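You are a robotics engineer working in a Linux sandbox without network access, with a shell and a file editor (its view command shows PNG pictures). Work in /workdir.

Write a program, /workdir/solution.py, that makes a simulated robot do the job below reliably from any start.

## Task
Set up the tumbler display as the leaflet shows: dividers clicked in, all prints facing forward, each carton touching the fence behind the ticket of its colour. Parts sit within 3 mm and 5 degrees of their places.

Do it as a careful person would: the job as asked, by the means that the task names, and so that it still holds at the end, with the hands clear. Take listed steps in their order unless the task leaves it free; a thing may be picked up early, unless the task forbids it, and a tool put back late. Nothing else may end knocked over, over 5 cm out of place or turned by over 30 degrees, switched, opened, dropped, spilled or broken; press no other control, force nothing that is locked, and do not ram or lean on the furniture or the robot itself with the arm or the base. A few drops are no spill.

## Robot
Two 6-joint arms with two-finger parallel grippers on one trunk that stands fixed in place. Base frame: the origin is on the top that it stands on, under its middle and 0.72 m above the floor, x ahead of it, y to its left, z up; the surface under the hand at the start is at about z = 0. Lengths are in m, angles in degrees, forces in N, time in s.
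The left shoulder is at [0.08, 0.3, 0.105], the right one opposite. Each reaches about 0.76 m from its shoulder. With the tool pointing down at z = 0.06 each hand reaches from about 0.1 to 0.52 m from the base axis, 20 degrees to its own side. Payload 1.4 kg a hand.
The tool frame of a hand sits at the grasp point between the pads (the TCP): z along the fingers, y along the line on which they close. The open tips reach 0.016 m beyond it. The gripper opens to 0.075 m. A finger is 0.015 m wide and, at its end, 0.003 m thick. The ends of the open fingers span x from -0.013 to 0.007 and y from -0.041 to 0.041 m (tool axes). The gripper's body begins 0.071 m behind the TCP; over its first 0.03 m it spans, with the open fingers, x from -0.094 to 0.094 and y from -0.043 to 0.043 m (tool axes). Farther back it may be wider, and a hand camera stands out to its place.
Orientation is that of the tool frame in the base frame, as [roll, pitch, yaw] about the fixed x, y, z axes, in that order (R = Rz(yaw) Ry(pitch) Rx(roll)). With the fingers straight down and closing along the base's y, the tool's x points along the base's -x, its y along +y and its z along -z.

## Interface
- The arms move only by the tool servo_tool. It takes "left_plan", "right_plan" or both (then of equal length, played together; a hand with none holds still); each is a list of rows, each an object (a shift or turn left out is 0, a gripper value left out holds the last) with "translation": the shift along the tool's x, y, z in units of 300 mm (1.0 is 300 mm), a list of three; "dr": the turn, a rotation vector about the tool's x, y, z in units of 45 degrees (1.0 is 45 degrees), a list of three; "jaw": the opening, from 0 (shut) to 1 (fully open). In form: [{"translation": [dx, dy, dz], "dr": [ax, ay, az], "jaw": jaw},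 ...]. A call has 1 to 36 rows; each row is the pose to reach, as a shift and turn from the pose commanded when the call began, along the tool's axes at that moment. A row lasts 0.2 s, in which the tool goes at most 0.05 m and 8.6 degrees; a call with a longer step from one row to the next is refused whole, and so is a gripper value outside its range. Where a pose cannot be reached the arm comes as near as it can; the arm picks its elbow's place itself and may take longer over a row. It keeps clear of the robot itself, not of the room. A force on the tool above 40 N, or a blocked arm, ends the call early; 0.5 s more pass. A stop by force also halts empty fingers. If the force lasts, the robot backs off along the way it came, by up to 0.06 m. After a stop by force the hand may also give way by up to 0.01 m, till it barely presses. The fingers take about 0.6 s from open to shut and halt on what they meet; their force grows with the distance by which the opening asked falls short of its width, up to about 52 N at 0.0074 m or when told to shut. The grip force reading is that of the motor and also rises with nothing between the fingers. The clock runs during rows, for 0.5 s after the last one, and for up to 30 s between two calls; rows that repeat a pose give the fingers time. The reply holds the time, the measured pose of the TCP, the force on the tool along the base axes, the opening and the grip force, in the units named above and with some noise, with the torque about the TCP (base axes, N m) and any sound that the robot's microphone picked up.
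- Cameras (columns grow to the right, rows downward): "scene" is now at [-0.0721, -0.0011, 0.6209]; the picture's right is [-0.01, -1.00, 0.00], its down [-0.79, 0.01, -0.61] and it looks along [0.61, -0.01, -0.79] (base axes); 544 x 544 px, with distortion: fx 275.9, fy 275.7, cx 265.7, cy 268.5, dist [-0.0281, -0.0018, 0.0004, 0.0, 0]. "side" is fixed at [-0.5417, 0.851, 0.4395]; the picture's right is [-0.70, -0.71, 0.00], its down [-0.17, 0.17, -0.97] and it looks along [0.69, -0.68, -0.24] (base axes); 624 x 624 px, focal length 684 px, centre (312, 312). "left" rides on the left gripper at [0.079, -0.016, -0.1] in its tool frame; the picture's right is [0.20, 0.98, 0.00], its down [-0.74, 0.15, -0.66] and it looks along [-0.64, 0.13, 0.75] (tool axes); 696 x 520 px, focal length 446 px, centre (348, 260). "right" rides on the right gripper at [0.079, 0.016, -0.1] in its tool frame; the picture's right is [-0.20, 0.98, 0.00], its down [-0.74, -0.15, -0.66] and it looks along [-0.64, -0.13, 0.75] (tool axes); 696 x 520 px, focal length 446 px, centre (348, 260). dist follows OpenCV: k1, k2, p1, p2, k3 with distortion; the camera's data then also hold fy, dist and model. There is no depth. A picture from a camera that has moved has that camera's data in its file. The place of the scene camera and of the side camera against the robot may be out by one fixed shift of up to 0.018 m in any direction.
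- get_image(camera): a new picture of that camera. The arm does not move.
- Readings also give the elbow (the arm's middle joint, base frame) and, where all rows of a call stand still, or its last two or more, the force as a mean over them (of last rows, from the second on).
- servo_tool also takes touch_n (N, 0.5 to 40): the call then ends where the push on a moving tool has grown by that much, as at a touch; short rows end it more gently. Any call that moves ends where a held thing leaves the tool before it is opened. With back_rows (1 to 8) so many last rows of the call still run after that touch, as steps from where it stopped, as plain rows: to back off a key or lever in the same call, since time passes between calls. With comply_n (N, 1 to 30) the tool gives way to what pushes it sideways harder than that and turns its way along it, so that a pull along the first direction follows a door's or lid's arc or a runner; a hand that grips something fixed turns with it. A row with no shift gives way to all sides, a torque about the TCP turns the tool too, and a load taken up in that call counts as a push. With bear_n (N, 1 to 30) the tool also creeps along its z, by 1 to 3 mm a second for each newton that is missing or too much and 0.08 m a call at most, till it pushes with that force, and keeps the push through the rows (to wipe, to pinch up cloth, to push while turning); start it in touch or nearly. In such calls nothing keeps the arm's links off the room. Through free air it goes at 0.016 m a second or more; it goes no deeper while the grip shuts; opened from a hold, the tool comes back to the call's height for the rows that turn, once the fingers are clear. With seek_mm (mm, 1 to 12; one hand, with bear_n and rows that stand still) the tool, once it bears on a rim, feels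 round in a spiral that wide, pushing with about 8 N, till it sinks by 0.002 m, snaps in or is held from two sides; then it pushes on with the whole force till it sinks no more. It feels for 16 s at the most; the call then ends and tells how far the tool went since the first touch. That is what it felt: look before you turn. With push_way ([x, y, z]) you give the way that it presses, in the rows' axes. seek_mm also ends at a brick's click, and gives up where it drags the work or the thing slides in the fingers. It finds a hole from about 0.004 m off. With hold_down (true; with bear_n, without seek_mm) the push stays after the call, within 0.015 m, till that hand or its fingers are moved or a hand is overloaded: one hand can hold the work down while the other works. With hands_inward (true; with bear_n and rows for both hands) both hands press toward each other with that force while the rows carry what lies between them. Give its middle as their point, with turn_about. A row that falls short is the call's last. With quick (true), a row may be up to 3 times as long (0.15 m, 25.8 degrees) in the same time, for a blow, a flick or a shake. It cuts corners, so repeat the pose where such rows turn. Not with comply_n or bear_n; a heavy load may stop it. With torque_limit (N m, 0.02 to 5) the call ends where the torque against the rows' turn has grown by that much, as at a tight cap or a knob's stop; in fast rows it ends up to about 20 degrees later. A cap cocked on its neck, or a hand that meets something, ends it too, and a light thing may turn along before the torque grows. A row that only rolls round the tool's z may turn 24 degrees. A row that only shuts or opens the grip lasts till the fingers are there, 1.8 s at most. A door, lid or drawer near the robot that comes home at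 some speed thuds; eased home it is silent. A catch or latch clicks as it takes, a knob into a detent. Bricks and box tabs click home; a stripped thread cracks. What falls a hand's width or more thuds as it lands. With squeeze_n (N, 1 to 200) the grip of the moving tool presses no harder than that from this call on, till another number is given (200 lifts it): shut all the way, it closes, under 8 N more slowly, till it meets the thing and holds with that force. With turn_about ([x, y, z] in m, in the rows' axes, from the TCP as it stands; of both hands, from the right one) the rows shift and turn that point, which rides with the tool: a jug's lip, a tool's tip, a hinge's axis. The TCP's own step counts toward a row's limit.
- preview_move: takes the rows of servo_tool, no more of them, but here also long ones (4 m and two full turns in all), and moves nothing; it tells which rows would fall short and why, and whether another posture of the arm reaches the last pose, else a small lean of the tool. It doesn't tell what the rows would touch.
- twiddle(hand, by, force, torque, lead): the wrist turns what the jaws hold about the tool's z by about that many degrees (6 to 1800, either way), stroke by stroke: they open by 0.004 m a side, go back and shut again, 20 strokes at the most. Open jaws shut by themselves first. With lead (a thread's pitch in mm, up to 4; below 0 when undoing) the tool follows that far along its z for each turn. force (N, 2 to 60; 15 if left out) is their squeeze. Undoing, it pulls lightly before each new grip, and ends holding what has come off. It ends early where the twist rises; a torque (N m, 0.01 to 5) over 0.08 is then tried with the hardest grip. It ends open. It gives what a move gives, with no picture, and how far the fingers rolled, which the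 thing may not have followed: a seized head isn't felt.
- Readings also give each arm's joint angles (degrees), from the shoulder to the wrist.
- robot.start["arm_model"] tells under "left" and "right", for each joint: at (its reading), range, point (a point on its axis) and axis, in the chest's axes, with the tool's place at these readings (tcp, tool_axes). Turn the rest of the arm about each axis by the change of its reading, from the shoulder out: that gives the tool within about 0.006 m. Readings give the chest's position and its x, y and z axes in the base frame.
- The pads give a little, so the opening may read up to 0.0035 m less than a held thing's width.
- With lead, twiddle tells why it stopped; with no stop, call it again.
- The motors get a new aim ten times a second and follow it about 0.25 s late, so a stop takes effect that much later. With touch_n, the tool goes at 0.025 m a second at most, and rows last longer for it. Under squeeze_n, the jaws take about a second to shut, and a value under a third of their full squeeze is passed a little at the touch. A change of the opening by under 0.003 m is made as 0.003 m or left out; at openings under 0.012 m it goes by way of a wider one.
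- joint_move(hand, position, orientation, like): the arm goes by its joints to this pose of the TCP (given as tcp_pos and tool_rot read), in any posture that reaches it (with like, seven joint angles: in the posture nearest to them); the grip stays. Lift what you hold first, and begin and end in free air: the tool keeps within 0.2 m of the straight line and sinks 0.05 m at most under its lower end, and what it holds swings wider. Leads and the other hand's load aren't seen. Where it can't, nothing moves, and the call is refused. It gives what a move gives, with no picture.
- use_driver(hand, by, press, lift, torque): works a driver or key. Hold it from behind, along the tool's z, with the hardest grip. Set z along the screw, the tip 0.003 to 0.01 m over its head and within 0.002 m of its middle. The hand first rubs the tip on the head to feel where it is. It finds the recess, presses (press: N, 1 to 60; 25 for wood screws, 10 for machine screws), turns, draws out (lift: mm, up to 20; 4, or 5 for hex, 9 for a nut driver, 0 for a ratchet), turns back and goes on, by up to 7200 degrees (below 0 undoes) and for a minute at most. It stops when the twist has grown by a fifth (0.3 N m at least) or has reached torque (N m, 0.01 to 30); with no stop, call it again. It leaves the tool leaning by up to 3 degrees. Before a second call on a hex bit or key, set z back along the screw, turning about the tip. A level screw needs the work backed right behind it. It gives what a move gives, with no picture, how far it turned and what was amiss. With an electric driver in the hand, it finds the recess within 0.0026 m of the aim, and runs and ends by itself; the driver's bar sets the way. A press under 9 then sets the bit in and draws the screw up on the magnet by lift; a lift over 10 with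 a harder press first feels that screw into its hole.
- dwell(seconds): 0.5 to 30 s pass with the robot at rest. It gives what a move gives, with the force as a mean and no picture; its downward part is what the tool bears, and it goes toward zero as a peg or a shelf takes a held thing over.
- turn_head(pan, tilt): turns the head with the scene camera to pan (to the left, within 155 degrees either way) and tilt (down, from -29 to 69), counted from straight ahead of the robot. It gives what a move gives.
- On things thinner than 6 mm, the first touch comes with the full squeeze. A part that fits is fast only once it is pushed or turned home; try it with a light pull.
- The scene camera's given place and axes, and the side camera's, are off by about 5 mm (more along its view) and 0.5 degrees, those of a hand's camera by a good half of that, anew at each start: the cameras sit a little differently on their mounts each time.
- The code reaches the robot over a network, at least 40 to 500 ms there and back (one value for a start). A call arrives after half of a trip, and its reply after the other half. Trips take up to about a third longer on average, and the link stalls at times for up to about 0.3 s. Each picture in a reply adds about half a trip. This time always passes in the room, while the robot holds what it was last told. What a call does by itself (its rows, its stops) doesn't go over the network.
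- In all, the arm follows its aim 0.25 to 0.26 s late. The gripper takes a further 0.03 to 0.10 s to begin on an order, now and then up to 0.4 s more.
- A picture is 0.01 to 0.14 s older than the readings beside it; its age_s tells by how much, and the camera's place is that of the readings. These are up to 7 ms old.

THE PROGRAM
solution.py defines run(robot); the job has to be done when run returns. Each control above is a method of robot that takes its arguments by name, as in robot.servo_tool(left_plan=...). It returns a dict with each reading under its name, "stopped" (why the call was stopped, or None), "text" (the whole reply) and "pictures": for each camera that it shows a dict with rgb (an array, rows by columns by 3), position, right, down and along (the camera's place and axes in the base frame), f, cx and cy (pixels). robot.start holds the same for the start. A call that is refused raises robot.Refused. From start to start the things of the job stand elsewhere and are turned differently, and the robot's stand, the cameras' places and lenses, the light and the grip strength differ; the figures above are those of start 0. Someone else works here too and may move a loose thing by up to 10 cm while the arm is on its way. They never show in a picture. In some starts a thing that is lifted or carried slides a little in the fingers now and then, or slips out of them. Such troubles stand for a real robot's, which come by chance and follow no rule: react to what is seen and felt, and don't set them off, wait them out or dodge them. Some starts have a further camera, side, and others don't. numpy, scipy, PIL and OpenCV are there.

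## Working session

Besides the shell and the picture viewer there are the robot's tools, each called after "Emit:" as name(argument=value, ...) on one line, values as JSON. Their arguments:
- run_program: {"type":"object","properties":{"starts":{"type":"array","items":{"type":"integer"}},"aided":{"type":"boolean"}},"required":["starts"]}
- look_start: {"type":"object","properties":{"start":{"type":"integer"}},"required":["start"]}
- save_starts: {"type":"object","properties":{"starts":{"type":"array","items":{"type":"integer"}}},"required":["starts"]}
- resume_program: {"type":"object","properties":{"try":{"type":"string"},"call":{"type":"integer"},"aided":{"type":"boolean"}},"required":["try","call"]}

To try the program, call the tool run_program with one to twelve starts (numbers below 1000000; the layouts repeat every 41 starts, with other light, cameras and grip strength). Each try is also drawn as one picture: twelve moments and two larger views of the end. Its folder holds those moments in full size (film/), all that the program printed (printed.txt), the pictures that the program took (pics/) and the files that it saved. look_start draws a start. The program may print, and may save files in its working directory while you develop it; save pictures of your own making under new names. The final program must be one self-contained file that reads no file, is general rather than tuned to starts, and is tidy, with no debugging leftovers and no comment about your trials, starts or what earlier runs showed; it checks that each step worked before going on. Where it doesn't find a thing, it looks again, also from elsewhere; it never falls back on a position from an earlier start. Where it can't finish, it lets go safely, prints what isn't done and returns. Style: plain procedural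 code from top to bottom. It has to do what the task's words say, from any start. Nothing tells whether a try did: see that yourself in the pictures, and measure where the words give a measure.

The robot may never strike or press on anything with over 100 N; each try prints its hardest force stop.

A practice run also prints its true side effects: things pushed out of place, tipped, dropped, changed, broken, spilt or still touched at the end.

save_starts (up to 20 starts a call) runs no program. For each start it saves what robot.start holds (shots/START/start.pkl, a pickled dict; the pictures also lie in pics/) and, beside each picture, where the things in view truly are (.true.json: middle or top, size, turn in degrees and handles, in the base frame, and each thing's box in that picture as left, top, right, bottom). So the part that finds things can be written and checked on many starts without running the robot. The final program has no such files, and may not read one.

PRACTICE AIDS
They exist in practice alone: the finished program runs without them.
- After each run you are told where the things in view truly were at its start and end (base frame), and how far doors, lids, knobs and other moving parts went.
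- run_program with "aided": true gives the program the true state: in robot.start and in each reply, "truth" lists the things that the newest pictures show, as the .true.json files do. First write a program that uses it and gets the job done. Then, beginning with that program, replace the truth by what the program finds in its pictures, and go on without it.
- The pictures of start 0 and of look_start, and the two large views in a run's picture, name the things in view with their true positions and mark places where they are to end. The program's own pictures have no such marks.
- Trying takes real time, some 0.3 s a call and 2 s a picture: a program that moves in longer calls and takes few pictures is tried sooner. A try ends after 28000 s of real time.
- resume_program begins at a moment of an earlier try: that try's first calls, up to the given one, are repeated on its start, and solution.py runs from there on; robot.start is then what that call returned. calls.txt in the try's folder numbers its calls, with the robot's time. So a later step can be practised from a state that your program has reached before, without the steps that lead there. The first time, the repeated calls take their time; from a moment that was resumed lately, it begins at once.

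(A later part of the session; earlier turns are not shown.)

```bash
cd /workdir; cat src/g_grasps*; cat src/e_motion*
```

```text
# ---------------------------------------------------------------- choosing grasps

# The steps of the leaflet: each part with its place along the deck, in mm.
LANES = {'yellow': -66, 'pink': 0, 'blue': 66}
STEPS = ([('header', 0)] + [('divider', x) for x in (-99, -33, 33, 99)] + [('fence', 0)]
         + [(kind, x) for kind in ('carton', 'ticket') for x in LANES.values()])
# For each kind of thing, in m and degrees: the opening to come with and to let go with, how far the hand stands
# back, how far it lifts, the length of the foot, its depth in the deck, the tilt and lean to go in with and how
# deep, and by how many mm and degrees it may seem off its place in the end.
HANDLING = {
    'header': dict(opening=0.03, loose=0.016, back=0.06, lift=0.027, foot=0.21, depth=0.031, tilt=4.5, lean=5,
                   deep=0.006, within=(3, 3, 4, 5, 2, 3)),
    'divider': dict(opening=0.022, loose=0.014, back=0.045, lift=0.035, foot=0.08, depth=0.01, tilt=6, lean=7,
                    deep=0.006, within=(4, 4, 5, 7, 5, 5)),
    'fence': dict(opening=0.022, loose=0.012, back=0.04, lift=0.035, foot=0.21, depth=0.011, tilt=5, lean=5,
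                  deep=0.006, within=(3, 3, 4, 9, 2, 3)),
    'ticket': dict(opening=0.02, loose=0.012, back=0.035, lift=0.035, foot=0.048, depth=0.011, tilt=7, lean=17,
                   deep=0.003, within=(3, 3, 4, 9, 5, 5)),
    'carton': dict(opening=0.075, loose=0.07, back=0.06, lift=0.03, foot=0.056, depth=0.0, tilt=9, lean=2.5,
                   within=(4.5, 2.4, 3, 5, 5, 4.5)),
    'deck': dict(opening=0.036, loose=0.03, back=0.04, lift=0.0)}

PRESS = {'divider': 26}


def homes(kind, x):
    """The place of a part on the deck; a plain part may go in either way round."""
    y, rim = {'header': (72, 38), 'divider': (8, 18), 'fence': (-52, 18), 'ticket': (-75, 18), 'carton': (-22.5, 18)}[kind]
    turns = {'divider': [90, -90], 'fence': [0, 180]}.get(kind, [0])
    return place(x * MM, y * MM, np.array(turns) * DEG, rim * MM - HANDLING[kind]['depth'])


def parts_for(kind, x):
    """The parts that are still to be set and would do for a step."""
    return [name for name, thing in THINGS.items() if thing['kind'] == kind and not thing.get('done')
            and LANES.get(thing.get('colour'), x) == x]


def grasp_set(kind):
    """Poses of the tool on a thing, how much each is disliked, and the way back from it in the tool's axes.
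    The deck is held by its ridge."""
    tilts = np.arange(-60, 61, 7.5)
    if kind == 'header':
        spots = [(x, 160, a) for x in np.linspace(-75, 75, 5) for a in tilts]
        spots += [(k * 80, z, k * a) for k in (-1, 1) for z in (70, 100, 130, 160) for a in np.arange(25, 101, 10)]
    else:
        xs, z = {'divider': (np.arange(-24, 25, 12), 38), 'fence': (np.arange(-82.5, 83, 16.5), 34), 'carton': ([0], 107),
                 'ticket': ([-6, 0, 6], 37), 'deck': (np.arange(-90, 91, 30), 38)}[kind]
        spots = [(x, z - 6 * abs(np.sin(a * DEG)) * (kind != 'deck'), a) for x in xs for a in tilts]
    faces = np.arange(0, 360, 90 if kind == 'carton' else 180) * DEG
    poses = np.array([shift(y=RIDGE[1][1] * MM * (kind == 'deck')) @ turn(2, face) @ shift(x * MM, 0, z * MM)
                      @ turn(1, np.pi + a * DEG) for x, z, a in spots for face in faces])
    best = {'header': 35, 'fence': 45}.get(kind, 0)
    dislike = [abs(abs(x) - best) / SIZE[kind][0] + (a / 70) ** 2 * (0.2 if kind == 'header' else 1) for x, _, a in spots]
    body = hand_balls('right', 0)[FINGERS:] * (1, 0, 1, 1)
    free = gap(carry(poses, body[:, :3]), body[:, 3], [box(np.eye(4), SIZE[kind])]) > 0.003
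    away = np.tile([0, 0, -HANDLING[kind]['back']], (len(poses), 1))
    aside = (kind == 'header') & (np.abs(poses[:, 0, 3]) > 0.078)
    away[aside] = poses[aside, 0, :3] * np.sign(poses[aside, :1, 3]) * 0.055
    return poses[free], np.repeat(dislike, len(faces))[free], shift(*away[free].T)


GRASPS = {kind: grasp_set(kind) for kind in HANDLING}


def entering(kind, end, side, at, tilt=1.0, lean=1.0):
    """The pose of a part against its place. It tilts to one end and leans to one side, so that one corner of its
    foot is the lowest; that corner is this far from where it is to end."""
    how = HANDLING[kind]
    corner = shift(end * how['foot'] / 2)
    return (corner @ shift(*at) @ turn(0, -side * lean * how['lean'] * DEG)
            @ turn(1, end * tilt * how['tilt'] * DEG) @ inv(corner))


# A ticket goes in leaning forward, for the hand has no room before the cartons. Then the opened
# fingers stand it up, so that it drops home: they are where they would hold it in this pose.
TICKET_GUIDE = shift(0, -0.0025, 0.04) @ turn(0, 22 * DEG) @ shift(z=-0.03)
# The poses of the tool from which it nudges a plate upright, how much each is disliked, and the opening to come with.
FENCE_SPOTS = [(x, a, face) for x in np.linspace(-0.099, 0.099, 13) for a in (-0.5, -0.25, 0, 0.25, 0.5) for face in (0, np.pi)]
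NUDGES = {'ticket': (TICKET_GUIDE @ GRASPS['ticket'][0], GRASPS['ticket'][1], 0.02),
          'fence': (np.array([shift(x, -0.009, 0.028) @ turn(0, 33 * DEG) @ turn(2, face) @ shift(z=0.007 * abs(a))
                              @ turn(1, np.pi + a) @ shift(z=-0.016) for x, a, face in FENCE_SPOTS]),
                    np.array([3 * abs(x) + a * a for x, a, _ in FENCE_SPOTS]), 0)}


def taking(kind, T):
    """The poses that the tool passes to take a thing at T, for each grasp."""
    G = T @ GRASPS[kind][0]
    return np.stack([G, G @ GRASPS[kind][2], shift(z=HANDLING[kind]['lift']) @ G])


def setting(kind, T, grasps=None):
    """The poses that the tool passes to set a part into its place T, for each grasp."""
    if kind == 'carton':
        seated, above = np.eye(4), entering(kind, 1, 1, (0.003, 0.008, 0.06), lean=0)
    else:
        seated = TICKET_GUIDE if kind == 'ticket' else np.eye(4)
        above = entering(kind, 1, -1, (0, 0, 0.03 + HANDLING[kind]['depth']), 0, kind == 'ticket')
    G, _, away = grasps or GRASPS[kind]
    return np.stack([T @ seated @ G, T @ seated @ G @ away, T @ above @ G])


def ease(hand, poses, opening, boxes, press=0):
    """How easily the arm takes all poses along the first axis, and presses down in the first with a force:
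    from 0 (just) to 1; below 0 it can't. In the second, where the hand stands back, the tool may lean."""
    q = ik(hand, poses)
    q[1, ..., 3] -= np.clip(q[1, ..., 3] - 75 * DEG, 0, 8 * DEG)
    score = np.minimum((slack(q - ARMS[hand]['bias']).min(0) - 1) / 20, 1)
    some = score > 0
    if press and some.any():
        aim = q[0, some] - press * jacobian(hand, q[0, some])[:, 2] / STIFFNESS
        room = clearance(hand, aim, hand_balls(hand, 0)[FINGERS:], ROOM[1:], False) / 0.015
        score[some] = np.minimum(score[some], np.minimum(slack(aim - ARMS[hand]['bias']) / 10 + 0.2, room))
    if boxes and some.any():
        balls = hand_balls(hand, opening)
        body = clearance(hand, q[:, some], balls[FINGERS:], boxes, False) / 0.015
        fingers = (gap(carry(poses[:, some], balls[:FINGERS, :3]), balls[:FINGERS, 3], boxes) + 0.002) / 0.005
        score[some] = np.minimum(score[some], np.minimum(body, fingers).min(0))
    return score


def grasp_scores(name, sources, places):
    """For each hand, each pair of a source and a place, and each grasp: how well it brings a part there."""
    kind = THINGS[name]['kind']
    boxes, how = obstacles(name), HANDLING[kind]
    both = np.array([np.minimum(ease(hand, taking(kind, sources[:, None]), how['opening'], boxes),
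                                ease(hand, setting(kind, places[:, None]), how['loose'], boxes, PRESS.get(kind)))
                     for hand in HANDS])
    tried = THINGS[name].setdefault('tried', np.zeros((2, 1, both.shape[-1])))
    return np.where(both > 0, np.sqrt(np.abs(both)) - 0.5 * GRASPS[kind][1] - tried, -np.inf)


def best_grasp(name, places):
    """The score, hand, grasp and place with which a part gets most easily to one of these places (base frame)."""
    scores = grasp_scores(name, pose_of(name)[None], places)
    hand, k, grasp = np.unravel_index(scores.argmax(), scores.shape)
    return scores.max(), HANDS[hand], grasp, k

# ---------------------------------------------------------------- moving an arm

ROOM = [box(shift(z=-1), (4000, 4000, 1000)), box(shift(-0.04), (150, 80, 700)), box(np.eye(4), (100, 100, 100))]
PARKED = {hand: np.array([-25 * SIDE[hand], -30, 72, 48, 0, 0]) * DEG for hand in HANDS}
STIFFNESS = np.array([80, 80, 80, 10, 10, 10])
SHORT = 'the arm did not get there'
EMPTY = 0.0012
WEIGHT = {'header': 0.45, 'carton': 1.0}
RESERVE = np.array([0, 0, 6, 0, 6, 0]) * DEG
FRICTION = np.array([0.12, 0.25, 0.14, 0.16, 0.18, 0.16]) * DEG


class Trouble(Exception):
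    """A step did not work."""


def other(hand):
    return HANDS[1 - HANDS.index(hand)]


def read(reply):
    for hand, arm in ARMS.items():
        R = Rotation.from_euler('xyz', reply[hand + '_tool_rot'], degrees=True).as_matrix()
        q = (np.array(reply[hand + '_joint angles'])[[0, 1, 3, 4, 5, 6]] - (0, 0, 0, 0, 90, 0)) * DEG
        q[[0, 4, 5]] *= SIDE[hand]
        arm['q'] = angles_near(hand, pose(R, reply[hand + '_tcp_pos']), q)
        arm['width'] = reply[hand + '_gripper_width']
        arm['force'] = np.array(reply[hand + '_contact_force'])


def check_grips():
    """Notes a part that has left the fingers as lost somewhere under them."""
    for hand in HANDS:
        for name in riders_of(hand):
            if ARMS[hand]['width'] < max(EMPTY, SIZE[THINGS[name]['kind']][1] * MM - 0.008):
                here = pose_of(name)
                set_thing(name, None, place(*here[:2, 3], yaw_of(here)), ON_TABLE, lost=True)
                raise Trouble(f'the {name} slipped out of the fingers')


def send(hand, aims, opening=None, **options):
    """Gives the motors these angles, a row each. Tells why the arm stopped early, if it did.
    After a row that fell short, the aim is known only roughly until the arm next rests in free air."""
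    arm = ARMS[hand]
    for first in range(0, len(aims), 36):
        part = aims[first:first + 36]
        steps = [twist(inv(fk(hand, arm['aim'])) @ T) for T in fk(hand, part)]
        rows = [{'translation': list(v[:3] / 0.3), 'dr': list(v[3:] / (45 * DEG))} for v in steps]
        if opening is not None:
            rows[0]['jaw'] = float(np.clip(opening / OPENING, 0, 1))
        reply = WORLD['robot'].servo_tool(**{hand + '_plan': rows}, **options)
        DEV.sent(hand, part, opening, options, reply)  #D
        read(reply)
        short = re.search(r'out of reach.*?row (\d+)', reply['text'])
        if reply['stopped']:
            arm['aim'] = arm['q']
        elif short:
            arm.update(aim=np.vstack([arm['aim'], part])[:int(short[1]) + 1][-2:].mean(0), adrift=True)
        else:
            arm['aim'] = part[-1]
        arm['heard'] += reply['text']
        check_grips()
        if reply['stopped'] or short:
            DEV.say('  stopped:', reply['stopped'], [x for x in reply['text'].splitlines() if 'short' in x])  #D
            return reply['stopped'] or SHORT
    return None


def in_rows(hand, way, step, angle):
    """Spaces rows along a finely sampled way, so that the tool goes at most a step and an angle from row to row."""
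    D = inv(fk(hand, way[:-1])) @ fk(hand, way[1:])
    turns = Rotation.from_matrix(D[:, :3, :3]).magnitude()
    count = np.r_[0, np.cumsum(np.maximum(norm(D[:, :3, 3], axis=1) / step, turns / (angle * DEG)) + 1e-6)]
    marks = np.linspace(0, count[-1], int(count[-1]) + 2)[1:]
    return np.stack([np.interp(marks, count, angles) for angles in way.T], 1)


def drive(hand, way, step=0.008, angle=3, pushes=0, **options):
    """Takes the arm through true joint angles. The soft joints' aim leads by their friction and by their load:
    what the hand holds, and the pushes that it is to give (forces, and torques about the origin)."""
    arm, tools = ARMS[hand], fk(hand, way)
    pushes = pushes + np.zeros((len(way), 6))
    for name in riders_of(hand):
        kind = THINGS[name]['kind']
        middle = (tools @ THINGS[name]['at'] @ shift(z=SIZE[kind][2] * MM / 2))[:, :3, 3]
        pushes += np.c_[0 * middle + (0, 0, 1), np.cross(middle, (0, 0, 1))] * WEIGHT.get(kind, 0)
    pushes[:, 3:] -= np.cross(tools[:, :3, 3], pushes[:, :3])
    way = motor_angles(hand, way) + arm['trim'] + np.einsum('nij,ni->nj', jacobian(hand, way), pushes) / STIFFNESS
    aims = [arm['aim']]
    for before, now in zip(np.vstack([arm['aim'] - FRICTION * arm['lead'], way]), way):
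        arm['lead'] = np.clip(arm['lead'] + (now - before) / (0.06 * DEG), -1, 1)
        aims.append(np.clip(now + FRICTION * arm['lead'], LOW - RESERVE, HIGH + RESERVE))
    return send(hand, in_rows(hand, np.array(aims), step, angle), **options)


def reach(hand, T):
    """Joint angles for tool poses. Where the wrist cannot bend far enough, the tool leans outward about its TCP."""
    for _ in range(4):
        q = ik(hand, T)
        over = np.clip(q[..., 3] - ARMS[hand]['bias'][3] - HIGH[3] + DEG, 0, 6 * DEG)
        axis = shift(*T[..., :3, 3].T) @ turn(2, q[..., 0])
        T = axis @ turn(1, -0.7 * over) @ inv(axis) @ T
    return q


def between(A, B):
    """Poses along the straight line from A to B."""
    v = twist(inv(A) @ B)
    count = int(max(norm(v[:3]) / (4 * MM), norm(v[3:]) / DEG)) + 3
    return A @ small_moves(np.linspace(0, 1, count + 1)[1:, None] * v)


def glide(hand, goals, step=0.008, pushes=None, **options):
    """Takes the tool along straight lines through these poses, each with its push. With pushes, the first
    pose is where it should be already."""
    if pushes is None:
        goals, pushes = [pose_of(hand)] + goals, np.zeros((len(goals) + 1, 6))
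    lines = [between(A, B) for A, B in zip(goals, goals[1:])]
    way = reach(hand, np.concatenate(lines))
    if slack(way).min() < -7:
        raise Trouble('a pose is out of reach')
    pushes = np.vstack([np.linspace(a, b, len(line) + 1)[1:] for a, b, line in zip(pushes, pushes[1:], lines)])
    return drive(hand, way, step, pushes=pushes, **options)


def settle(hand, goal, point):
    """Takes the tool through free air to a pose, and trims the aim until the readings put a point that rides with
    the tool (base frame, at that pose) in its place."""
    arm = ARMS[hand]
    for _ in range(5):
        stop = glide(hand, [pose_of(hand), goal], 0.005, np.zeros((2, 6)))
        if stop and 'left the tool' not in stop:
            raise Trouble('the hand met something')
        miss = carry(pose_of(hand) @ inv(goal), point[None])[0] - point
        DEV.say('    settle', f(miss), g(arm['trim'] / DEG, 2))  #D
        if norm(miss) < 0.001:
            break
        arm['trim'] = np.clip(arm['trim'] + 0.7 * (ik(hand, goal) - true_angles(hand)), -0.8 * DEG, 0.8 * DEG)


def push(force, T):
    """A force along the axes of the frame T at its origin, as a force and a torque about the base frame's."""
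    force = T[:3, :3] @ force
    return np.r_[force, np.cross(T[:3, 3], force)]


def grip(hand, opening, squeeze=200):
    """Opens or shuts the fingers. Tells why they stopped early, if they did."""
    return send(hand, np.array([ARMS[hand]['aim']] * 3), opening, squeeze_n=squeeze)


def obstacles(*left_out):
    """Boxes for all that stands in the room, but for these things."""
    standing = [name for name, thing in THINGS.items() if thing['on'] not in HANDS and name not in left_out]
    zones = [box(pose_of(name), *zone) for name in standing for zone in KEEP_OUT.get(THINGS[name]['kind'], [])]
    return ROOM + boxes_of(standing) + zones + WORLD['unknown']


def load_balls(name):
    """Balls along the edges of a held thing, in the tool's frame."""
    points = THINGS[name]['shape']['points']
    points = points[np.unique(np.round(points / 0.025), axis=0, return_index=True)[1]]
    return np.c_[carry(THINGS[name]['at'], points), np.full(len(points), 0.003)]


def arm_boxes(hand, q):
    """The room that the other arm must leave to this one."""
    frames = joint_frames(hand, q)
    return [box(shift(*BASE[hand]), (130, 130, 150), (0, 0, -105)), box(frames[1], (150, 150, 350), (0, 0, -10)),
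            box(frames[2], (170, 140, 330), (-20, 0, -10)), box(frames[6], (260, 150, 300), (5, 0, -260))]


def clearance(hand, q, at_tool, boxes, others=True, leeway=0):
    """How far the arm at these angles is from the boxes and, with some leeway, from what the robot keeps free
    round itself. The other arm counts as it stands, or as parked."""
    centres, radii = arm_balls(hand, q, at_tool)
    tool, size = centres[..., -len(at_tool):, :], at_tool[:, 3]
    foot = tool - BASE[hand]
    foot[..., 2] = np.maximum(foot[..., 2], 0)
    frames = joint_frames(hand, q)
    least = ((frames[4][..., :3, 3] - BASE[hand]) * frames[0][..., :3, 0]).sum(-1) - 0.03
    upper = carry(inv(frames[1]), tool)
    upper[..., 2] -= np.clip(upper[..., 2], 0, UPPER)
    least = np.minimum(least, (np.minimum(norm(foot, axis=-1) - 0.07, norm(upper, axis=-1) - 0.055) - size).min(-1))
    rest = true_angles(other(hand)) if others else PARKED[other(hand)]
    least = np.minimum(least, gap(centres, radii, arm_boxes(other(hand), rest)))
    return np.minimum(least + leeway, gap(centres, radii, boxes))


def find_way(hand, start, goal, at_tool, boxes):
    """A way between two sets of joint angles that keeps clear of the room, and how clear it is all along."""
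    ends = np.array([start, goal])
    leeway = max(0, 0.024 - clearance(hand, ends, at_tool, []).min())
    need = min(0.015, clearance(hand, ends, at_tool, boxes, leeway=leeway).min() - 0.003)
    marks = np.r_[np.linspace(0, 1, 10)[1:] ** 2, np.linspace(1, 2, 9)[1:], 3 - np.linspace(1, 0, 10)[1:] ** 2]
    blend = np.maximum(0, 1 - np.abs(marks[:, None] - np.arange(4)))
    for scatters in ((0, 25, 15, 8, 30, 12, 6), (50, 30, 15, 8, 20, 10, 4), (70, 40, 25, 12, 30, 15, 6)) * 2:
        best = np.linspace(start, goal, 4)
        for attempt, scatter in enumerate(scatters):
            ways = np.repeat(best[None], 70 if scatter else 1, 0)
            noise = RANDOM.normal(size=(len(ways) - 1, 2, 6)) * 0.6 + RANDOM.normal(size=(len(ways) - 1, 1, 6)) * 0.8
            ways[1:, 1:3] = np.clip(ways[1:, 1:3] + noise * scatter * DEG * (0.5, 0.8, 0.8, 1, 0.6, 0.6),
                                    LOW + 6 * DEG, HIGH - 6 * DEG)
            gaps = clearance(hand, blend @ ways, at_tool, boxes, leeway=leeway)
            lengths = norm(np.diff(blend @ ways, axis=1, prepend=ways[:, :1]), axis=-1)
            risk = 2500 * np.maximum(0, 0.045 - gaps) ** 2 + 2000 * np.maximum(0, need + 0.001 - gaps)
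            best = ways[(lengths * (1 + risk) + 0.02 * risk).sum(1).argmin()]
            way = np.vstack([np.linspace(a, b, 40, endpoint=False) for a, b in zip(best, best[1:])] + [goal])
            gaps = clearance(hand, way, at_tool, boxes, leeway=leeway)
            if gaps.min() >= need and (attempt >= 3 or gaps[20:-20].min() > 0.027):
                DEV.say('    travel', hand, attempt, 'gap', g(gaps[[0, 30, 60, 90, -1]] / MM, 0), g(gaps.min() / MM), g(goal / DEG, 0), g(leeway / MM, 0))  #D
                return way, gaps
    DEV.say('  no way', hand, g(gaps[::10] / MM, 0), g(start / DEG, 0), g(goal / DEG, 0))  #D
    raise Trouble('there is no clear way for the arm')


def travel(hand, goal, opening=None, wary=False):
    """Takes the arm to these true joint angles. The fingers shut to an opening before it, or open to it after.
    If wary, it stops short of a goal where the room is tight. Tells whether it went all the way."""
    arm = ARMS[hand]
    if opening is not None and opening < arm['width'] - 0.002:
        grip(hand, opening)
    at_tool = np.vstack([hand_balls(hand, arm['width'])] + [load_balls(name) for name in riders_of(hand)])
    arm['trim'] = np.zeros(6)
    for attempt in range(3):
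        way, gaps = find_way(hand, true_angles(hand), goal, at_tool, obstacles() + boxes_of(riders_of(other(hand))))
        count = np.flatnonzero(gaps > 0.028).max(initial=0) + 1 if wary and gaps[-1] < 0.018 else len(way)
        stop = drive(hand, way[:count], np.clip(gaps[:count] * 0.9, 0.012, 0.044), 7.5)
        arrived = not stop and np.abs(arm['aim'] - arm['q']).max() < 4 * DEG
        if arm.pop('adrift', False) or not (arrived or stop):
            arm['aim'] = arm['q'] + FRICTION * arm['lead']
        if arrived:
            break
        if attempt == 2 or stop not in (None, SHORT):
            raise Trouble(stop or SHORT)
    if opening is not None and opening > arm['width'] + 0.002 and count == len(way):
        grip(hand, opening)
    return count == len(way)


def parked(hand):
    return np.abs(true_angles(hand) - PARKED[hand]).max() < 10 * DEG


def park(hand):
    if not parked(hand):
        travel(hand, PARKED[hand])
```

```bash
cd /workdir; cat src/h_parts.py
```

```text
# ---------------------------------------------------------------- taking and setting the parts
# The thing 'place' is where the held part is to go: on the deck, or back in its rack.

CARTON_SQUEEZE = 9


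def lose(name):
    THINGS[name]['lost'] = True
    raise Trouble(f'the {name} is not where it was')


def upright(name):
    """A thing's pose, but for the lean of a small plate in its slot: closing fingers take that out."""
    T = pose_of(name)
    return T if THINGS[name]['kind'] == 'header' else place(*T[:2, 3], yaw_of(T), T[2, 3])


def close_on(hand, name, chosen, thickness):
    """Comes up to a thing, looking as it goes, and grips it with the chosen grasp. Gives that grasp's pose."""
    kind, base = THINGS[name]['kind'], THINGS[name]['on']
    grasp, _, away = (part[chosen] for part in GRASPS[kind])
    approach(hand, upright(name) @ grasp @ away, name, HANDLING[kind]['opening'])
    doubt(name, IN_SLOT if base else ON_TABLE)
    for ahead in (0.5, 0):
        if name not in look([hand], *[base] * bool(base), name):
            lose(name)
        ARMS[hand]['away'] = shift(*away[:3, 3] * (1 - ahead))
        if glide(hand, [upright(name) @ grasp @ shift(*away[:3, 3] * k) for k in (ahead + 0.4, ahead)]):
            raise Trouble(f'the hand met something on its way to the {name}')
    stop = grip(hand, 0, CARTON_SQUEEZE if kind == 'carton' else 200)
    DEV.say('  gripped', ARMS[hand]['width'], f(inv(pose_of(name) @ grasp) @ pose_of(hand)))  #D
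    if stop or not max(EMPTY, thickness - 0.0035) < ARMS[hand]['width'] < thickness + 0.002:
        grip(hand, HANDLING[kind]['opening'])
        lose(name)
    return grasp


def let_go(hand, opening):
    """Opens the fingers and draws the hand back the way it came."""
    grip(hand, opening)
    away, ARMS[hand]['away'] = ARMS[hand]['away'], None
    glide(hand, [pose_of(hand) @ away])


def in_lane(name):
    """Tells whether this is a carton that is down in its lane."""
    if name not in CARTONS:
        return False
    miss = twist(inv(pose_of('deck') @ homes('carton', LANES[THINGS[name]['colour']])[0]) @ pose_of(name))
    return (np.abs(miss) < (0.01, 0.05, 0.03, 0.25, 0.25, 0.25)).all()


def take(hand, name, chosen):
    """Takes a part with this grasp and lifts it out."""
    kind = THINGS[name]['kind']
    THINGS[name]['tried'][HANDS.index(hand), 0, chosen] += 0.15 * (kind != 'carton')
    grasp = close_on(hand, name, chosen, SIZE[kind][1] * MM)
    start = upright(name)
    lift = 0.006 if in_lane(name) else HANDLING[kind]['lift'] + (THINGS[name]['on'] == 'deck') * 0.02
    x, _, z, _, pitch, _ = twist(inv(grasp) @ inv(start) @ pose_of(hand))
    held = grasp @ shift(x, 0, z) @ turn(1, pitch)
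    set_thing(name, hand, inv(held), [0] * 6, retries=0)
    if glide(hand, [start @ shift(z=lift) @ held]):
        raise Trouble(f'the {name} did not come out')
    slid(name, (2.5, 0.3, 2.5, 0.5, 2, 0.5))
    look([hand], name)


def tool_for(name, T):
    """The tool's pose with a held part at the pose T against its place."""
    return pose_of('place') @ T @ inv(THINGS[name]['at'])


def put(hand, name, stages, end=0, step=0.003):
    """Takes a held part through stages against its place: a pose each, and the force (N)
    with which the middle or an end of its foot is to push there."""
    foot, stages = pose_of('place') @ shift(end * HANDLING[THINGS[name]['kind']]['foot'] / 2), stages[:1] + stages
    stop = glide(hand, [tool_for(name, T) for T, _ in stages], step, [push(force, foot) for _, force in stages], angle=1.2)
    if stop:
        raise Trouble(f'with the {name}: {stop}')


def offset(name, end=0):
    """Where the middle or an end of a part's foot is against its place, and how it is turned."""
    corner = shift(end * HANDLING[THINGS[name]['kind']]['foot'] / 2)
    return twist(inv(pose_of('place') @ corner) @ pose_of(name) @ corner)


def measure(eyes, name, end=0):
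    """Looks at a part and at what it is to go into, and gives its offset."""
    base = THINGS['place']['on']
    if THINGS[name]['on'] in HANDS:
        slid(name, IN_HAND)
    found = look(eyes, base, name)
    for thing in (base, name):
        if thing not in found and thing not in look({*eyes, 'scene'}, thing):
            lose(thing)
    DEV.say('  offset', f(offset(name, end)), 'sd', f(np.sqrt(np.diag(doubt_between(name, base, pose_of(name))))), [ARMS[h]['force'] for h in HANDS if riders_of(h)])  #D
    DEV.check(name)  #D
    return offset(name, end)


def observe(hand, name):
    """Brings the other hand to where it sees a held part at its place. Gives the cameras to look with."""
    watching = watch(other(hand), name, THINGS['place']['on'])
    return [other(hand)] * watching + [hand] + ['scene'] * (name == 'header' or not watching)


def feel(hand, name, end, pose_for, at, way, mark, most, load=0.0, peck=0.0):
    """Slides a corner of a held part from a point along a way, bearing down with a load (N), until it has passed
    a mark on that way or holds against the most push. Gives where it got to, and whether it was held. With a
    peck (N) the corner is pressed down wherever it catches, and counts as held only if it then sinks."""
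    way, force = np.array(way), 0.0
    if peck:
        put(hand, name, [(pose_for(at), (0, 0, -peck))], end)
    start = now = offset(name, end)[:3]
    for _ in range(36):
        here = at + way * ((now - at) @ way)
        put(hand, name, [(pose_for(here + 0.0015 * way), force * way - (0, 0, load))], end)
        before, now = now, offset(name, end)[:3]
        gone = (now - before) @ way
        DEV.trail.append(np.r_[now / MM, force])  #D
        if peck and (now[2] < max(start[2], before[2] - 0.0006) or force > 1.2):
            here = at + way * ((now - at) @ way - 0.0005 * force)
            put(hand, name, [(pose_for(here), -0.4 * way - (0, 0, peck))], end)
            DEV.trail.append(np.r_[offset(name, end)[:3] / MM, -peck])  #D
            if offset(name, end)[2] < start[2] - 0.0017:
                DEV.felt(way, start, True)  #D
                return offset(name, end)[:3], True
        force = max(0.0, force + 0.5 * (gone < 0.0007) - 0.4 * (gone > 0.0025))
        if force > most or now @ way > mark:
            break
    DEV.felt(way, start, force > most and not peck)  #D
    return now, force > most and not peck


def bearable(name, end):
    """The pushes (N) along a held plate and down that a corner of its foot takes without its turning in the fingers."""
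    x, _, z = inv(THINGS[name]['at'])[:3, 3]
    return np.clip(0.22 / z, 1.4, 2.4), np.clip(0.25 / abs(end * HANDLING[THINGS[name]['kind']]['foot'] / 2 - x), 2, 3.5)


def find_slot(hand, name):
    """Lowers one corner of a held plate beside its slot, and feels for the slot and then for its end.
    The place is moved to where it was felt. Gives that end and the side that the plate leans to."""
    kind, goal, rim = THINGS[name]['kind'], THINGS['place']['at'], THINGS['place']['depth']
    ways = [(end, side) for end in (-1, 1) for side in (-1, 1) if kind != 'ticket' or side < 0]
    q = ik(hand, np.array([[tool_for(name, entering(kind, *way, (0, 0, z))) for way in ways] for z in (rim + 0.02, rim - 0.005)]))
    room = np.minimum(clearance(hand, q, hand_balls(hand, 0.004), obstacles()) / MM, slack(q)).min(0)
    liking = [2 * bearable(name, end)[1] + 2 * end * goal[1, 0] - 3 * side * goal[1, 1] * (kind == 'fence') for end, side in ways]
    end, side = ways[(np.minimum(room, 12) + liking - 20 * (room < 0)).argmax()]
    DEV.say('  ways', g(room), end, side, g(bearable(name, end)))  #D
    pose_for, inset = partial(entering, kind, end, side), 0.005 - 0.002 * (end * goal[1, 0] < -0.5)
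    along, down = bearable(name, end)
    approach(hand, tool_for(name, pose_for((-end * inset, -side * 0.003, rim + 0.03))), 'place')
    eyes = observe(hand, name)
    for back in (0.0035, 0.005, 0.0025, 0.0065):
        measure(eyes, name, end)
        at = np.array([-end * inset, -side * back, rim + 0.007])
        glide(hand, [tool_for(name, pose_for(at + (0, 0, z))) for z in (0.006, 0.003)], 0.005)
        measure(eyes, name, end)
        settle(hand, tool_for(name, pose_for(at)), (pose_of('place') @ shift(end * HANDLING[kind]['foot'] / 2))[:3, 3] + (0, 0, at[2]))
        top, rests = feel(hand, name, end, pose_for, at, (0, 0, -1), 0.006 - rim, 1.4)
        at[2] = top[2] - 0.001
        now, sunk = feel(hand, name, end, pose_for, at, (0, side, 0), 0.005, 3.4, 1.3, down) if rests else (top, False)
        if sunk and abs(now[1]) < 0.0045:
            at[1:] = now[1], top[2] - HANDLING[kind]['deep']
            now, stops = feel(hand, name, end, pose_for, at, (end, 0, 0), 0.009, along, 0.8)
            put(hand, name, [(pose_for((now[0], *at[1:])), (0, 0, -1.5))], end)
            now = offset(name, end)[:3]
            DEV.say('  felt', f(now - (0, 0, rim)), 'top', f(top - (0, 0, rim)), stops)  #D
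            if stops and now[2] < top[2] - 0.0012:
                THINGS['place']['at'] = goal @ shift(end * max(end * now[0] - 0.0008, -0.0025), now[1], top[2] - rim)
                return end, side
        glide(hand, [shift(z=rim + 0.014 - offset(name, end)[2]) @ pose_of(hand)], 0.005)
    raise Trouble(f'the {name} does not find its slot')


def check_seat(name, across=np.inf):
    """Takes a close look at a part that was set in, and a second one if it seems off. Tells whether it sits right,
    and no farther to one side than given."""
    kind, thing, looks = THINGS[name]['kind'], THINGS[name], 0
    limits = np.array(HANDLING[kind]['within']) * np.repeat([MM, DEG], 3)
    facing = ANYHOW if kind == 'carton' else FACE_ON
    set_thing('place', thing['on'], thing['home'], [0] * 6)
    thing['at'] = thing['home']
    for hand in best_eyes(name, facing) * 2:
        set_thing(name, thing['on'], thing['home'], (3, 7, 0.5, 0.5, 0.5, 3) if kind == 'carton' else (1, 0.7, 3, 3.5, 1.5, 0.4))
        if inspect(name, [hand], facing):
            DEV.say('  seat', name, f(offset(name)))  #D
            DEV.check(name)  #D
            right = (np.abs(offset(name)) <= limits).all() and abs(offset(name)[0]) < across
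            looks += 1
            if right or looks == 2:
                return right
    return False if looks else lose(name)


def release(hand, name, across=np.inf):
    """Lets a part go in its place and checks that it sits there."""
    set_thing(name, THINGS['place']['on'], THINGS[name]['home'], IN_SLOT)
    let_go(hand, HANDLING[THINGS[name]['kind']]['loose'])
    if not check_seat(name, across):
        raise Trouble(f'the {name} does not sit right')


def insert(hand, name):
    """Sets a held plate into its slot and presses it home; a divider must click."""
    kind, rim = THINGS[name]['kind'], THINGS['place']['depth']
    ARMS[hand]['heard'] = ''
    end, side = find_slot(hand, name)
    force = (end * 0.8 * bearable(name, end)[0], 0, -1.5)
    put(hand, name, [(entering(kind, end, side, (end * 0.001, 0, rim - deep), tilt, lean), force)
                     for deep, tilt, lean in ((0.006, 1, 1), (0.006, 1, 0), (0.008, 0, 0))] + [(np.eye(4), (0, 0, -2))], end)
    DEV.say('  level', f(offset(name)))  #D
    if max(offset(name, end)[2] for end in (-1, 1)) > rim - 0.001:
        raise Trouble(f'the {name} sticks on the rim of its slot')
    clicks, before = kind == 'divider' and THINGS['place']['on'] == 'deck', 2
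    for force in (12, 18, 24, 30, 35) if clicks else (4, 7, 11):
        put(hand, name, [(np.eye(4), (0, 0, -before)), (np.eye(4), (0, 0, -force))])
        DEV.say('  press', force, f(offset(name)), ARMS[hand]['force'], [x for x in ARMS[hand]['heard'].splitlines() if 'heard' in x])  #D
        before, home = force, 'snap' in ARMS[hand]['heard'] if clicks else offset(name)[2] < 0.001
        if home:
            break
    put(hand, name, [(np.eye(4), (0, 0, -force)) for force in (before, 1, 0)], step=0.006)
    if not home and (clicks or offset(name)[2] > rim / 2):
        raise Trouble(f'the {name} does not go home')
    release(hand, name)


def top_of(hand, name):
    """How far forward the top of a seated plate leans in the play of its slot, as a hand's camera sees it;
    NaN if it doesn't."""
    thing = THINGS[name]
    set_thing(name, thing['on'], thing['home'], (0.7, 0.4, 0.4, 4.2, 0.3, 0.3))
    found = name in look([hand], thing['on'], name)
    top = inv(thing['home']) @ thing['at'] @ shift(z=SIZE[thing['kind']][2] * MM)
    DEV.say('  lean', name, found, g(-top[1, 3] / MM), ARMS[hand]['width'])  #D
    DEV.check(name)  #D
    return -top[1, 3] if found else np.nan


def leans(name):
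    """Looks along a seated plate from two places. Tells whether it leans by nearly all of its play; for the fence,
    which the cartons back, only forward counts."""
    tops = []
    for hand in np.repeat(best_eyes(name, EDGE_ON), 2):
        if len(tops) < 2:
            park(other(hand))
            top = top_of(hand, name) if watch(hand, name, THINGS[name]['on'], facing=EDGE_ON) else np.nan
            tops += [] if np.isnan(top) else [top]
    top = sum(tops) / max(1, len(tops))
    return top > 0.0012 if name == 'fence' else abs(top) > 0.002


def tip_ticket(hand, name, guide):
    """Rocks a ticket between the opened fingers, so that it drops home, and leans it back as far as it goes.
    Then the hand stands still and the fingers close by small steps, until the ticket is just past upright.
    That draws its foot to the middle of the slot, where it can't lean far to either side."""
    ARMS[hand]['away'] = inv(guide) @ shift(z=0.03) @ guide
    swinging = shift(z=-0.096 - carry(guide, spots((-13, 7), [0], [16]))[:, 2].min()) @ guide
    for _ in range(5):
        for opening, y in ((0.013, 2.5), (0.013, -2.5), (0.013, 7), (0.013, 2.5), (0.024, -3.5)):
            if abs(ARMS[hand]['width'] - opening) > 0.002:
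                grip(hand, opening)
            glide(hand, [pose_of('place') @ shift(z=0.125) @ turn(0, y / 96) @ swinging], 0.002)
        start = top_of(hand, name)
        if np.isnan(start):
            continue
        for opening in np.arange(23, 5, -1) * MM:
            grip(hand, opening + 0.0042)
            grip(hand, opening)
            if top_of(hand, name) - start > 0.0037:
                break
        grip(hand, max(0.02, opening + 0.0042))
        if 0.0035 < top_of(hand, name) - start < 0.0049:
            break
    let_go(hand, ARMS[hand]['width'])


def nudge_plate(name):
    """Brings a hand to a plate that leans, and stands it up: a ticket between the opened fingers, the fence
    with the shut ones from the front, each time a little farther. Tells whether a hand gets there."""
    thing = THINGS[name]
    guides, dislike, opening = NUDGES[thing['kind']]
    tools = pose_of('place') @ guides
    eases = np.array([ease(hand, np.stack([tools, shift(z=0.03) @ tools]), opening, obstacles(name)) for hand in HANDS])
    if eases.max() <= 0:
        return False
    liking = eases - 0.5 * dislike + RANDOM.uniform(0, 0.15, eases.shape) - 0.2 * np.c_[[parked(hand) for hand in HANDS]]
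    k, chosen = np.unravel_index(np.where(eases > 0, liking, -9).argmax(), eases.shape)
    hand, guide = HANDS[k], guides[chosen]
    DEV.say('NUDGE', name, hand, f(guide), eases.max())  #D
    park(other(hand))
    approach(hand, pose_of('place') @ shift(z=0.03) @ guide, name, opening)
    ARMS[hand]['away'] = inv(guide) @ shift(0, -0.012 * (name == 'fence'), 0.03) @ guide
    advance = [(0, 0.0055 + 0.0015 * thing['nudges'], 0)] * (name == 'fence')
    for at in [(0, 0, 0.016), (0, 0, 0)] + advance:
        look([hand], thing['on'], name)
        goal = pose_of('place') @ shift(*at) @ guide
        settle(hand, goal, (goal @ shift(z=0.016))[:3, 3])
    thing['nudges'] += 1
    if name == 'fence':
        DEV.check(name)  #D
        let_go(hand, 0)
    else:
        tip_ticket(hand, name, guide)
    return True


def straighten(name):
    """Nudges a seated plate for as long as it leans in its slot, three times at the most. The fence is nudged once
    in any case, for the cartons leave it leaning forward."""
    thing = THINGS[name]
    while not check_seat(name) or name == 'fence' and not thing['nudges'] or leans(name):
        if thing['nudges'] >= 3 or not nudge_plate(name):
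            print(f'The {name} may lean in its slot.')
            return


def insert_ticket(hand, name):
    """Puts a ticket's foot into its slot, then stands it up with the opened fingers, so that it drops home."""
    rim = THINGS['place']['depth']
    end, side = find_slot(hand, name)
    put(hand, name, [(entering('ticket', end, side, (end * 0.001, 0, rim - 0.004), tilt), (end * 1.5, 0, -1.5))
                     for tilt in (1, 0, 0)], end)
    DEV.say('  level', f(offset(name)))  #D
    if max(offset(name, end)[2] for end in (-1, 1)) > rim - 0.0008:
        raise Trouble(f'the {name} sticks on the rim of its slot')
    put(hand, name, [(inv(pose_of('place')) @ pose_of(name), (0, 0, 0))])
    guide = TICKET_GUIDE @ inv(THINGS[name]['at'])
    set_thing(name, THINGS['place']['on'], THINGS[name]['home'], IN_SLOT)
    grip(hand, 0.008)
    tip_ticket(hand, name, guide)
    if not check_seat(name):
        straighten(name)
```

```bash
cd /workdir; cat src/i_cartons.py src/m_steps.py src/z_run.py
```

```text
# ---------------------------------------------------------------- the cartons


def free_places(name):
    """Poses for a carton on the bare table, clear of all else."""
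    places = place(RANDOM.uniform(0.15, 0.48, 3000), RANDOM.uniform(-0.6, 0.6, 3000), RANDOM.uniform(-np.pi, np.pi, 3000))
    places = places[gap(carry(places, spots([0], [0], (10, 120))), 0.04, obstacles(name)[1:]) > 0.035]
    view, round_it = take_view('scene'), carry(places, spots((-55, 0, 55), (-55, 0, 55), [1]))
    seen = visible(view, round_it.reshape(-1, 3)).reshape(-1, 9)
    bare = pixel(painted(view, ['table', 'wood']), project(view, carry(inv(pose_of(view['camera'])), round_it)))
    return places[(seen & ~bare).sum(1) < 2][:250]


def free_spot(name, goal):
    """A pose on the table to which a hand can bring a carton: one from which a hand can take it on to its goal,
    or without a goal, one that is out of the deck's way. Also gives the score of the worse of those grasps."""
    places = free_places(name)
    first = grasp_scores(name, pose_of(name)[None], places).max((0, 2))
    second = first if goal is None else np.maximum(grasp_scores(name, places, goal[None]).max((0, 2)), -3)
    far = norm(places[:, :2, 3] - pose_of('deck')[:2, 3], axis=1)
    k = (first + second + (8 * np.minimum(far, 0.45) if goal is None else -far)).argmax()
    return places[k], min(first[k], second[k])


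def set_down(hand, name, spot):
    """Stands a held carton on a spot of the table."""
    travel(hand, reach(hand, spot @ shift(z=0.035) @ inv(THINGS[name]['at'])))
    slid(name, IN_HAND)
    look([hand, 'scene'], name)
    glide(hand, [spot @ shift(z=z) @ inv(THINGS[name]['at']) for z in (0.03, 0.004, -0.004)], 0.004)
    DEV.say('  set', f(inv(spot) @ pose_of(name)), ARMS[hand]['force'])  #D
    glide(hand, [pose_of(hand)])
    here = pose_of(name)
    set_thing(name, None, place(*here[:2, 3], yaw_of(here)), (4, 4, 0.1, 0, 0, 3))
    let_go(hand, HANDLING['carton']['loose'])
    if not look([hand, 'scene'], name):
        lose(name)


def move_carton(name, spot):
    _, hand, grasp, _ = best_grasp(name, spot[None])
    DEV.say('TURN', name, hand, f(spot))  #D
    park(other(hand))
    take(hand, name, grasp)
    set_down(hand, name, spot)


def make_room(name, within, aside):
    """Moves the nearest carton that can be moved away from a thing, but for those set aside before.
    Tells whether there was one."""
    far = {carton: norm(pose_of(carton)[:2, 3] - pose_of(name)[:2, 3]) for carton in CARTONS}
    for carton in sorted(CARTONS, key=far.get):
        if THINGS[carton]['on'] is None and 0 < far[carton] < within and carton not in aside:
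            spot, score = free_spot(carton, None)
            if score > -1:
                aside.append(carton)
                move_carton(carton, spot)
                return True
    return False


def find_lane(hand, name):
    """Brings a held carton over its lane and lowers it between the dividers, one edge first."""
    pose_for = partial(entering, 'carton', 1, 1)
    approach(hand, tool_for(name, pose_for((0.011, 0.008, 0.075), lean=0)), 'place')
    eyes = observe(hand, name)
    measure(eyes, name)
    if THINGS[name]['votes'].argmax():
        raise Trouble(f'the {name} faces the wrong way')
    for x in (-0.003, -0.006, 0):
        glide(hand, [tool_for(name, pose_for((x, 0.008, z), lean=0)) for z in (0.06, 0.056)], 0.005)
        measure(eyes, name)
        settle(hand, tool_for(name, pose_for((x, 0.008, 0.052), lean=0)), pose_of('place')[:3, 3] + (0, 0, 0.052))
        put(hand, name, [(pose_for((x, 0.008, z), tilt, 0), (0, 0, 0)) for x, z, tilt in
                         ((x, 0.052, 1), (x, 0.0415, 1), (0.004, 0.0405, 1), (0.004, 0.039, 0), (0.001, 0.035, 0))])
        miss = measure(eyes, name)
        if miss[2] < 0.0415 and abs(miss[4]) < 4 * DEG:
            glide(hand, [tool_for(name, pose_for((0, 0.008, z), 0)) for z in (0.034, 0.007)], 0.005)
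            return eyes
    raise Trouble(f'the {name} does not find its lane')


def push_up(hand, name, x):
    """Feels for the deck under a held carton and then for the fence before it.
    One that is held by its sides would swing in the fingers, so it goes only just as far as the fence."""
    pose_for, at = partial(entering, 'carton', 0, 1, tilt=0), np.array([x, 0.008, 0.007])
    swings = abs(THINGS[name]['at'][1, 0]) > 0.5
    settle(hand, tool_for(name, pose_for(at)), pose_of('place')[:3, 3])
    at[2] = feel(hand, name, 0, pose_for, at, (0, 0, -1), 0.006, 1.4)[0][2] + 0.001
    at[1] = feel(hand, name, 0, pose_for, at, (0, -1, 0), 0.0018 if swings else 0.008, 2)[0][1]
    stages = [(0.001, 1, 0, 0.3), (0.002, 1, 0, 0.7)] if swings else [(0.001, 1, 1, 0.5), (0.002, 0, 0.5, 1), (0.002, 0, 0, 1)]
    put(hand, name, [(pose_for(at - (0, 0, z), lean=lean), (0, -force, -down)) for z, lean, force, down in stages], step=0.002)
    DEV.say('  pushed', f(offset(name)))  #D
    DEV.check(name)  #D


def shelve(hand, name):
    """Stands a held carton in the middle of its lane and slides it up to the fence, foot first."""
    eyes, x = observe(hand, name) if in_lane(name) else find_lane(hand, name), 0
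    THINGS['fence']['nudges'] = 0
    measure(eyes, name)
    for _ in range(4):
        push_up(hand, name, x)
        miss = measure(eyes, name)[0]
        if abs(miss) < 0.001:
            break
        x = np.clip(x - 0.5 * miss, -0.0015, 0.0015)
    THINGS[name]['seatings'] = THINGS[name].get('seatings', 0) + 1
    release(hand, name, 0.0024 if THINGS[name]['seatings'] < 3 else np.inf)


# ---------------------------------------------------------------- the steps


def held():
    """The hands that hold a part, each with that part."""
    return [(hand, name) for hand in HANDS for name in riders_of(hand)]


def ease_of_held(hand, name, places):
    """How easily a held part gets to each of these places with the grip that the hand has on it."""
    kind, grasp = THINGS[name]['kind'], (inv(THINGS[name]['at'])[None], 0, ARMS[hand]['away'][None])
    return ease(hand, setting(kind, places[:, None], grasp), HANDLING[kind]['loose'], obstacles(), PRESS.get(kind))[:, 0]


def set_in(hand, name, base, goal, depth):
    set_thing('place', base, goal, [0] * 6, depth=depth)
    THINGS[name].update(home=goal, nudges=0)
    park(other(hand))
    {'carton': shelve, 'ticket': insert_ticket}.get(THINGS[name]['kind'], insert)(hand, name)


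def in_rack(hand, name):
    """The rack of a held plate, its place there and the depth of that slot; None if the hand can't bring it there."""
    for rack in [rack for rack, slots in RACKS.items() if name in slots]:
        places = RACKS[rack][name] @ turn(2, [0, np.pi])
        eases = ease_of_held(hand, name, pose_of(rack) @ places)
        if eases.max() > 0:
            return rack, places[eases.argmax()], SHAPES[rack]['blocks'][0][0][2] * MM - places[0, 2, 3]
    return None


def lay_down(hand, name):
    """Puts a held part on a free spot of the table."""
    places = free_places(name)
    set_down(hand, name, places[ease_of_held(hand, name, places).argmax()])


def put_back(hand, name):
    """Puts a held part back: a plate in its rack if the hand gets there, else on the table."""
    DEV.say('PUT BACK', name)  #D
    if in_rack(hand, name):
        set_in(hand, name, *in_rack(hand, name))
    else:
        lay_down(hand, name)


def fetch(kind, x):
    """Takes a part for a step. A carton that no grasp brings straight to its place is turned on the table first."""
    goals = homes(kind, x)
    for name in parts_for(kind, x) * 3 * (kind == 'carton'):
        if not face_front(name):
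            inspect(name, nearer_first(pose_of(name)[:3, 3]), FACE_ON)
    aside = []
    for turns in range(6):
        plans = {name: best_grasp(name, pose_of('deck') @ goals) for name in parts_for(kind, x)}
        name = max(plans, key=lambda name: plans[name][0] + 9 * (THINGS[name]['on'] == 'deck'))
        score, hand, chosen, _ = plans[name]
        if kind != 'carton' or in_lane(name) or score > 0.5 or turns == 5:
            break
        spot, better = free_spot(name, pose_of('deck') @ goals[0])
        if better > score + 0.2:
            move_carton(name, spot)
        elif score > -1 or not make_room(name, 0.16, aside):
            break
    DEV.say('PLAN', name, x, score, hand, f(GRASPS[kind][0][chosen]))  #D
    if score < -1:
        raise Trouble(f'no hand can bring the {name} to its place')
    park(other(hand))
    take(hand, name, chosen)


def check_table():
    """Looks whether the loose things still stand where they were, and finds them again if they don't."""
    view = take_view('scene')
    for name in ['deck', 'leaflet stand'] + CARTONS:
        if name in THINGS and THINGS[name]['on'] is None and not locate(view, name):
            THINGS[name]['lost'] |= visible(view, carry(pose_of(name), marks_of(name)[0][1])).mean() > 0.5
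    survey()


def do_step(steps):
    """Does the first of these steps of the leaflet."""
    kind, x = steps[0]
    goals = homes(kind, x)
    check_table()
    for hand, name in held():
        if kind == 'carton':
            face_front(name)
        THINGS[name]['retries'] += 1
        awkward = THINGS[name]['retries'] > 2 or ease_of_held(hand, name, pose_of('deck') @ goals).max() <= 0
        if name not in parts_for(kind, x) or awkward and (name in CARTONS or in_rack(hand, name)):
            put_back(hand, name)
    for name in parts_for(kind, x):
        if kind == 'ticket' and THINGS[name]['on'] == 'deck':
            straighten(name)
            return THINGS[name].update(done=steps[0])
    if not held():
        arrange(steps)
        fetch(kind, x)
    hand, name = held()[0]
    set_in(hand, name, 'deck', goals[ease_of_held(hand, name, pose_of('deck') @ goals).argmax()], HANDLING[kind]['depth'])
    THINGS[name].update(done=steps[0], home=goals[0])
    DEV.say('DONE', name, f(offset(name)))  #D


def review(*kinds):
    """Looks over the parts of these kinds, and stands upright what leans. Gives the steps that have to be done again."""
    check_table()
    for kind in kinds:
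        names = [name for name, thing in THINGS.items() if thing['kind'] == kind and thing.get('done')]
        for name in names if kind in NUDGES else ():
            straighten(name)
        wrong = [name for name in names if kind not in NUDGES and not check_seat(name)]
        DEV.say('REVIEW', kind, wrong)  #D
        if wrong:
            return [THINGS[name].pop('done') for name in wrong]
    return []


def get_clear(hand):
    """Takes a hand away from where it was working and parks it. It keeps what it holds, but for a carton in its lane."""
    arm = ARMS[hand]
    with suppress(Trouble):
        for name in riders_of(hand):
            rise = 0.018 - pose_of(name)[2, 3] if in_lane(name) else max(0.005, 0.06 - pose_of(name)[2, 3])
            glide(hand, [shift(z=rise) @ pose_of(hand)])
            if in_lane(name):
                set_thing(name, 'deck', inv(pose_of('deck')) @ pose_of(name), (3, 5, 3, 3, 3, 3))
        if not riders_of(hand) and arm['away'] is not None:
            let_go(hand, min(OPENING, arm['width'] + 0.015))
    with suppress(Trouble):
        park(hand)


def recover():
    """Gets the hands clear after something went wrong, and finds again what is lost."""
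    WORLD['unknown'] = []
    for hand in sorted(HANDS, key=lambda hand: ARMS[hand]['away'] is not None):
        get_clear(hand)
    for _, name in held():
        THINGS[name]['lost'] = False
        slid(name, SLID)
    check_table()
    for name in [name for name, thing in THINGS.items() if thing.get('lost') and name not in missing()]:
        doubt(name, (3, 1, 5, 5, 3, 1))
        for hands in (nearer_first(pose_of(name)[:3, 3]), nearer_first(pose_of(name)[:3, 3])[::-1]):
            if THINGS[name]['lost'] and inspect(name, hands):
                THINGS[name]['lost'] = False


def persist(action, *arguments):
    """Does something, and after trouble tries it again."""
    for attempt in range(8):
        try:
            if attempt:
                recover()
            return action(*arguments)
        except (Trouble, WORLD['robot'].Refused) as trouble:
            print('Trouble:', trouble)
            last = trouble
    raise Trouble(last)

def set_up(steps):
    """Works off the steps. The display is looked over once the cartons are in, and again at the end."""
    for hand in HANDS:
        drive(hand, way_up(hand), 0.025, 7)
        calibrate(hand)
    persist(get_to_know)
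    for _ in range(2 * len(STEPS)):
        persist(do_step, steps)
        if steps.pop(0)[0] == 'carton' and steps == STEPS[-3:]:
            steps[:0] = persist(review, 'carton', 'fence')
        if not steps:
            steps[:0] = persist(review, 'carton', 'header', 'fence', 'ticket', 'carton')
        if not steps:
            return
    raise Trouble('parts keep coming out of place')


def run(robot):
    begin(robot)
    steps = list(STEPS)
    try:
        set_up(steps)
        print('The display is set up.')
    except (Trouble, robot.Refused) as trouble:
        left = ', '.join(f'the {kind} at {x} mm' for kind, x in steps)
        print(f'Not done: {left or "the last check"} ({trouble}).')
    for action in (put_back, lay_down):
        with suppress(Trouble):
            persist(lambda: [action(hand, name) for hand, name in held()])
    for hand in HANDS:
        get_clear(hand)
```

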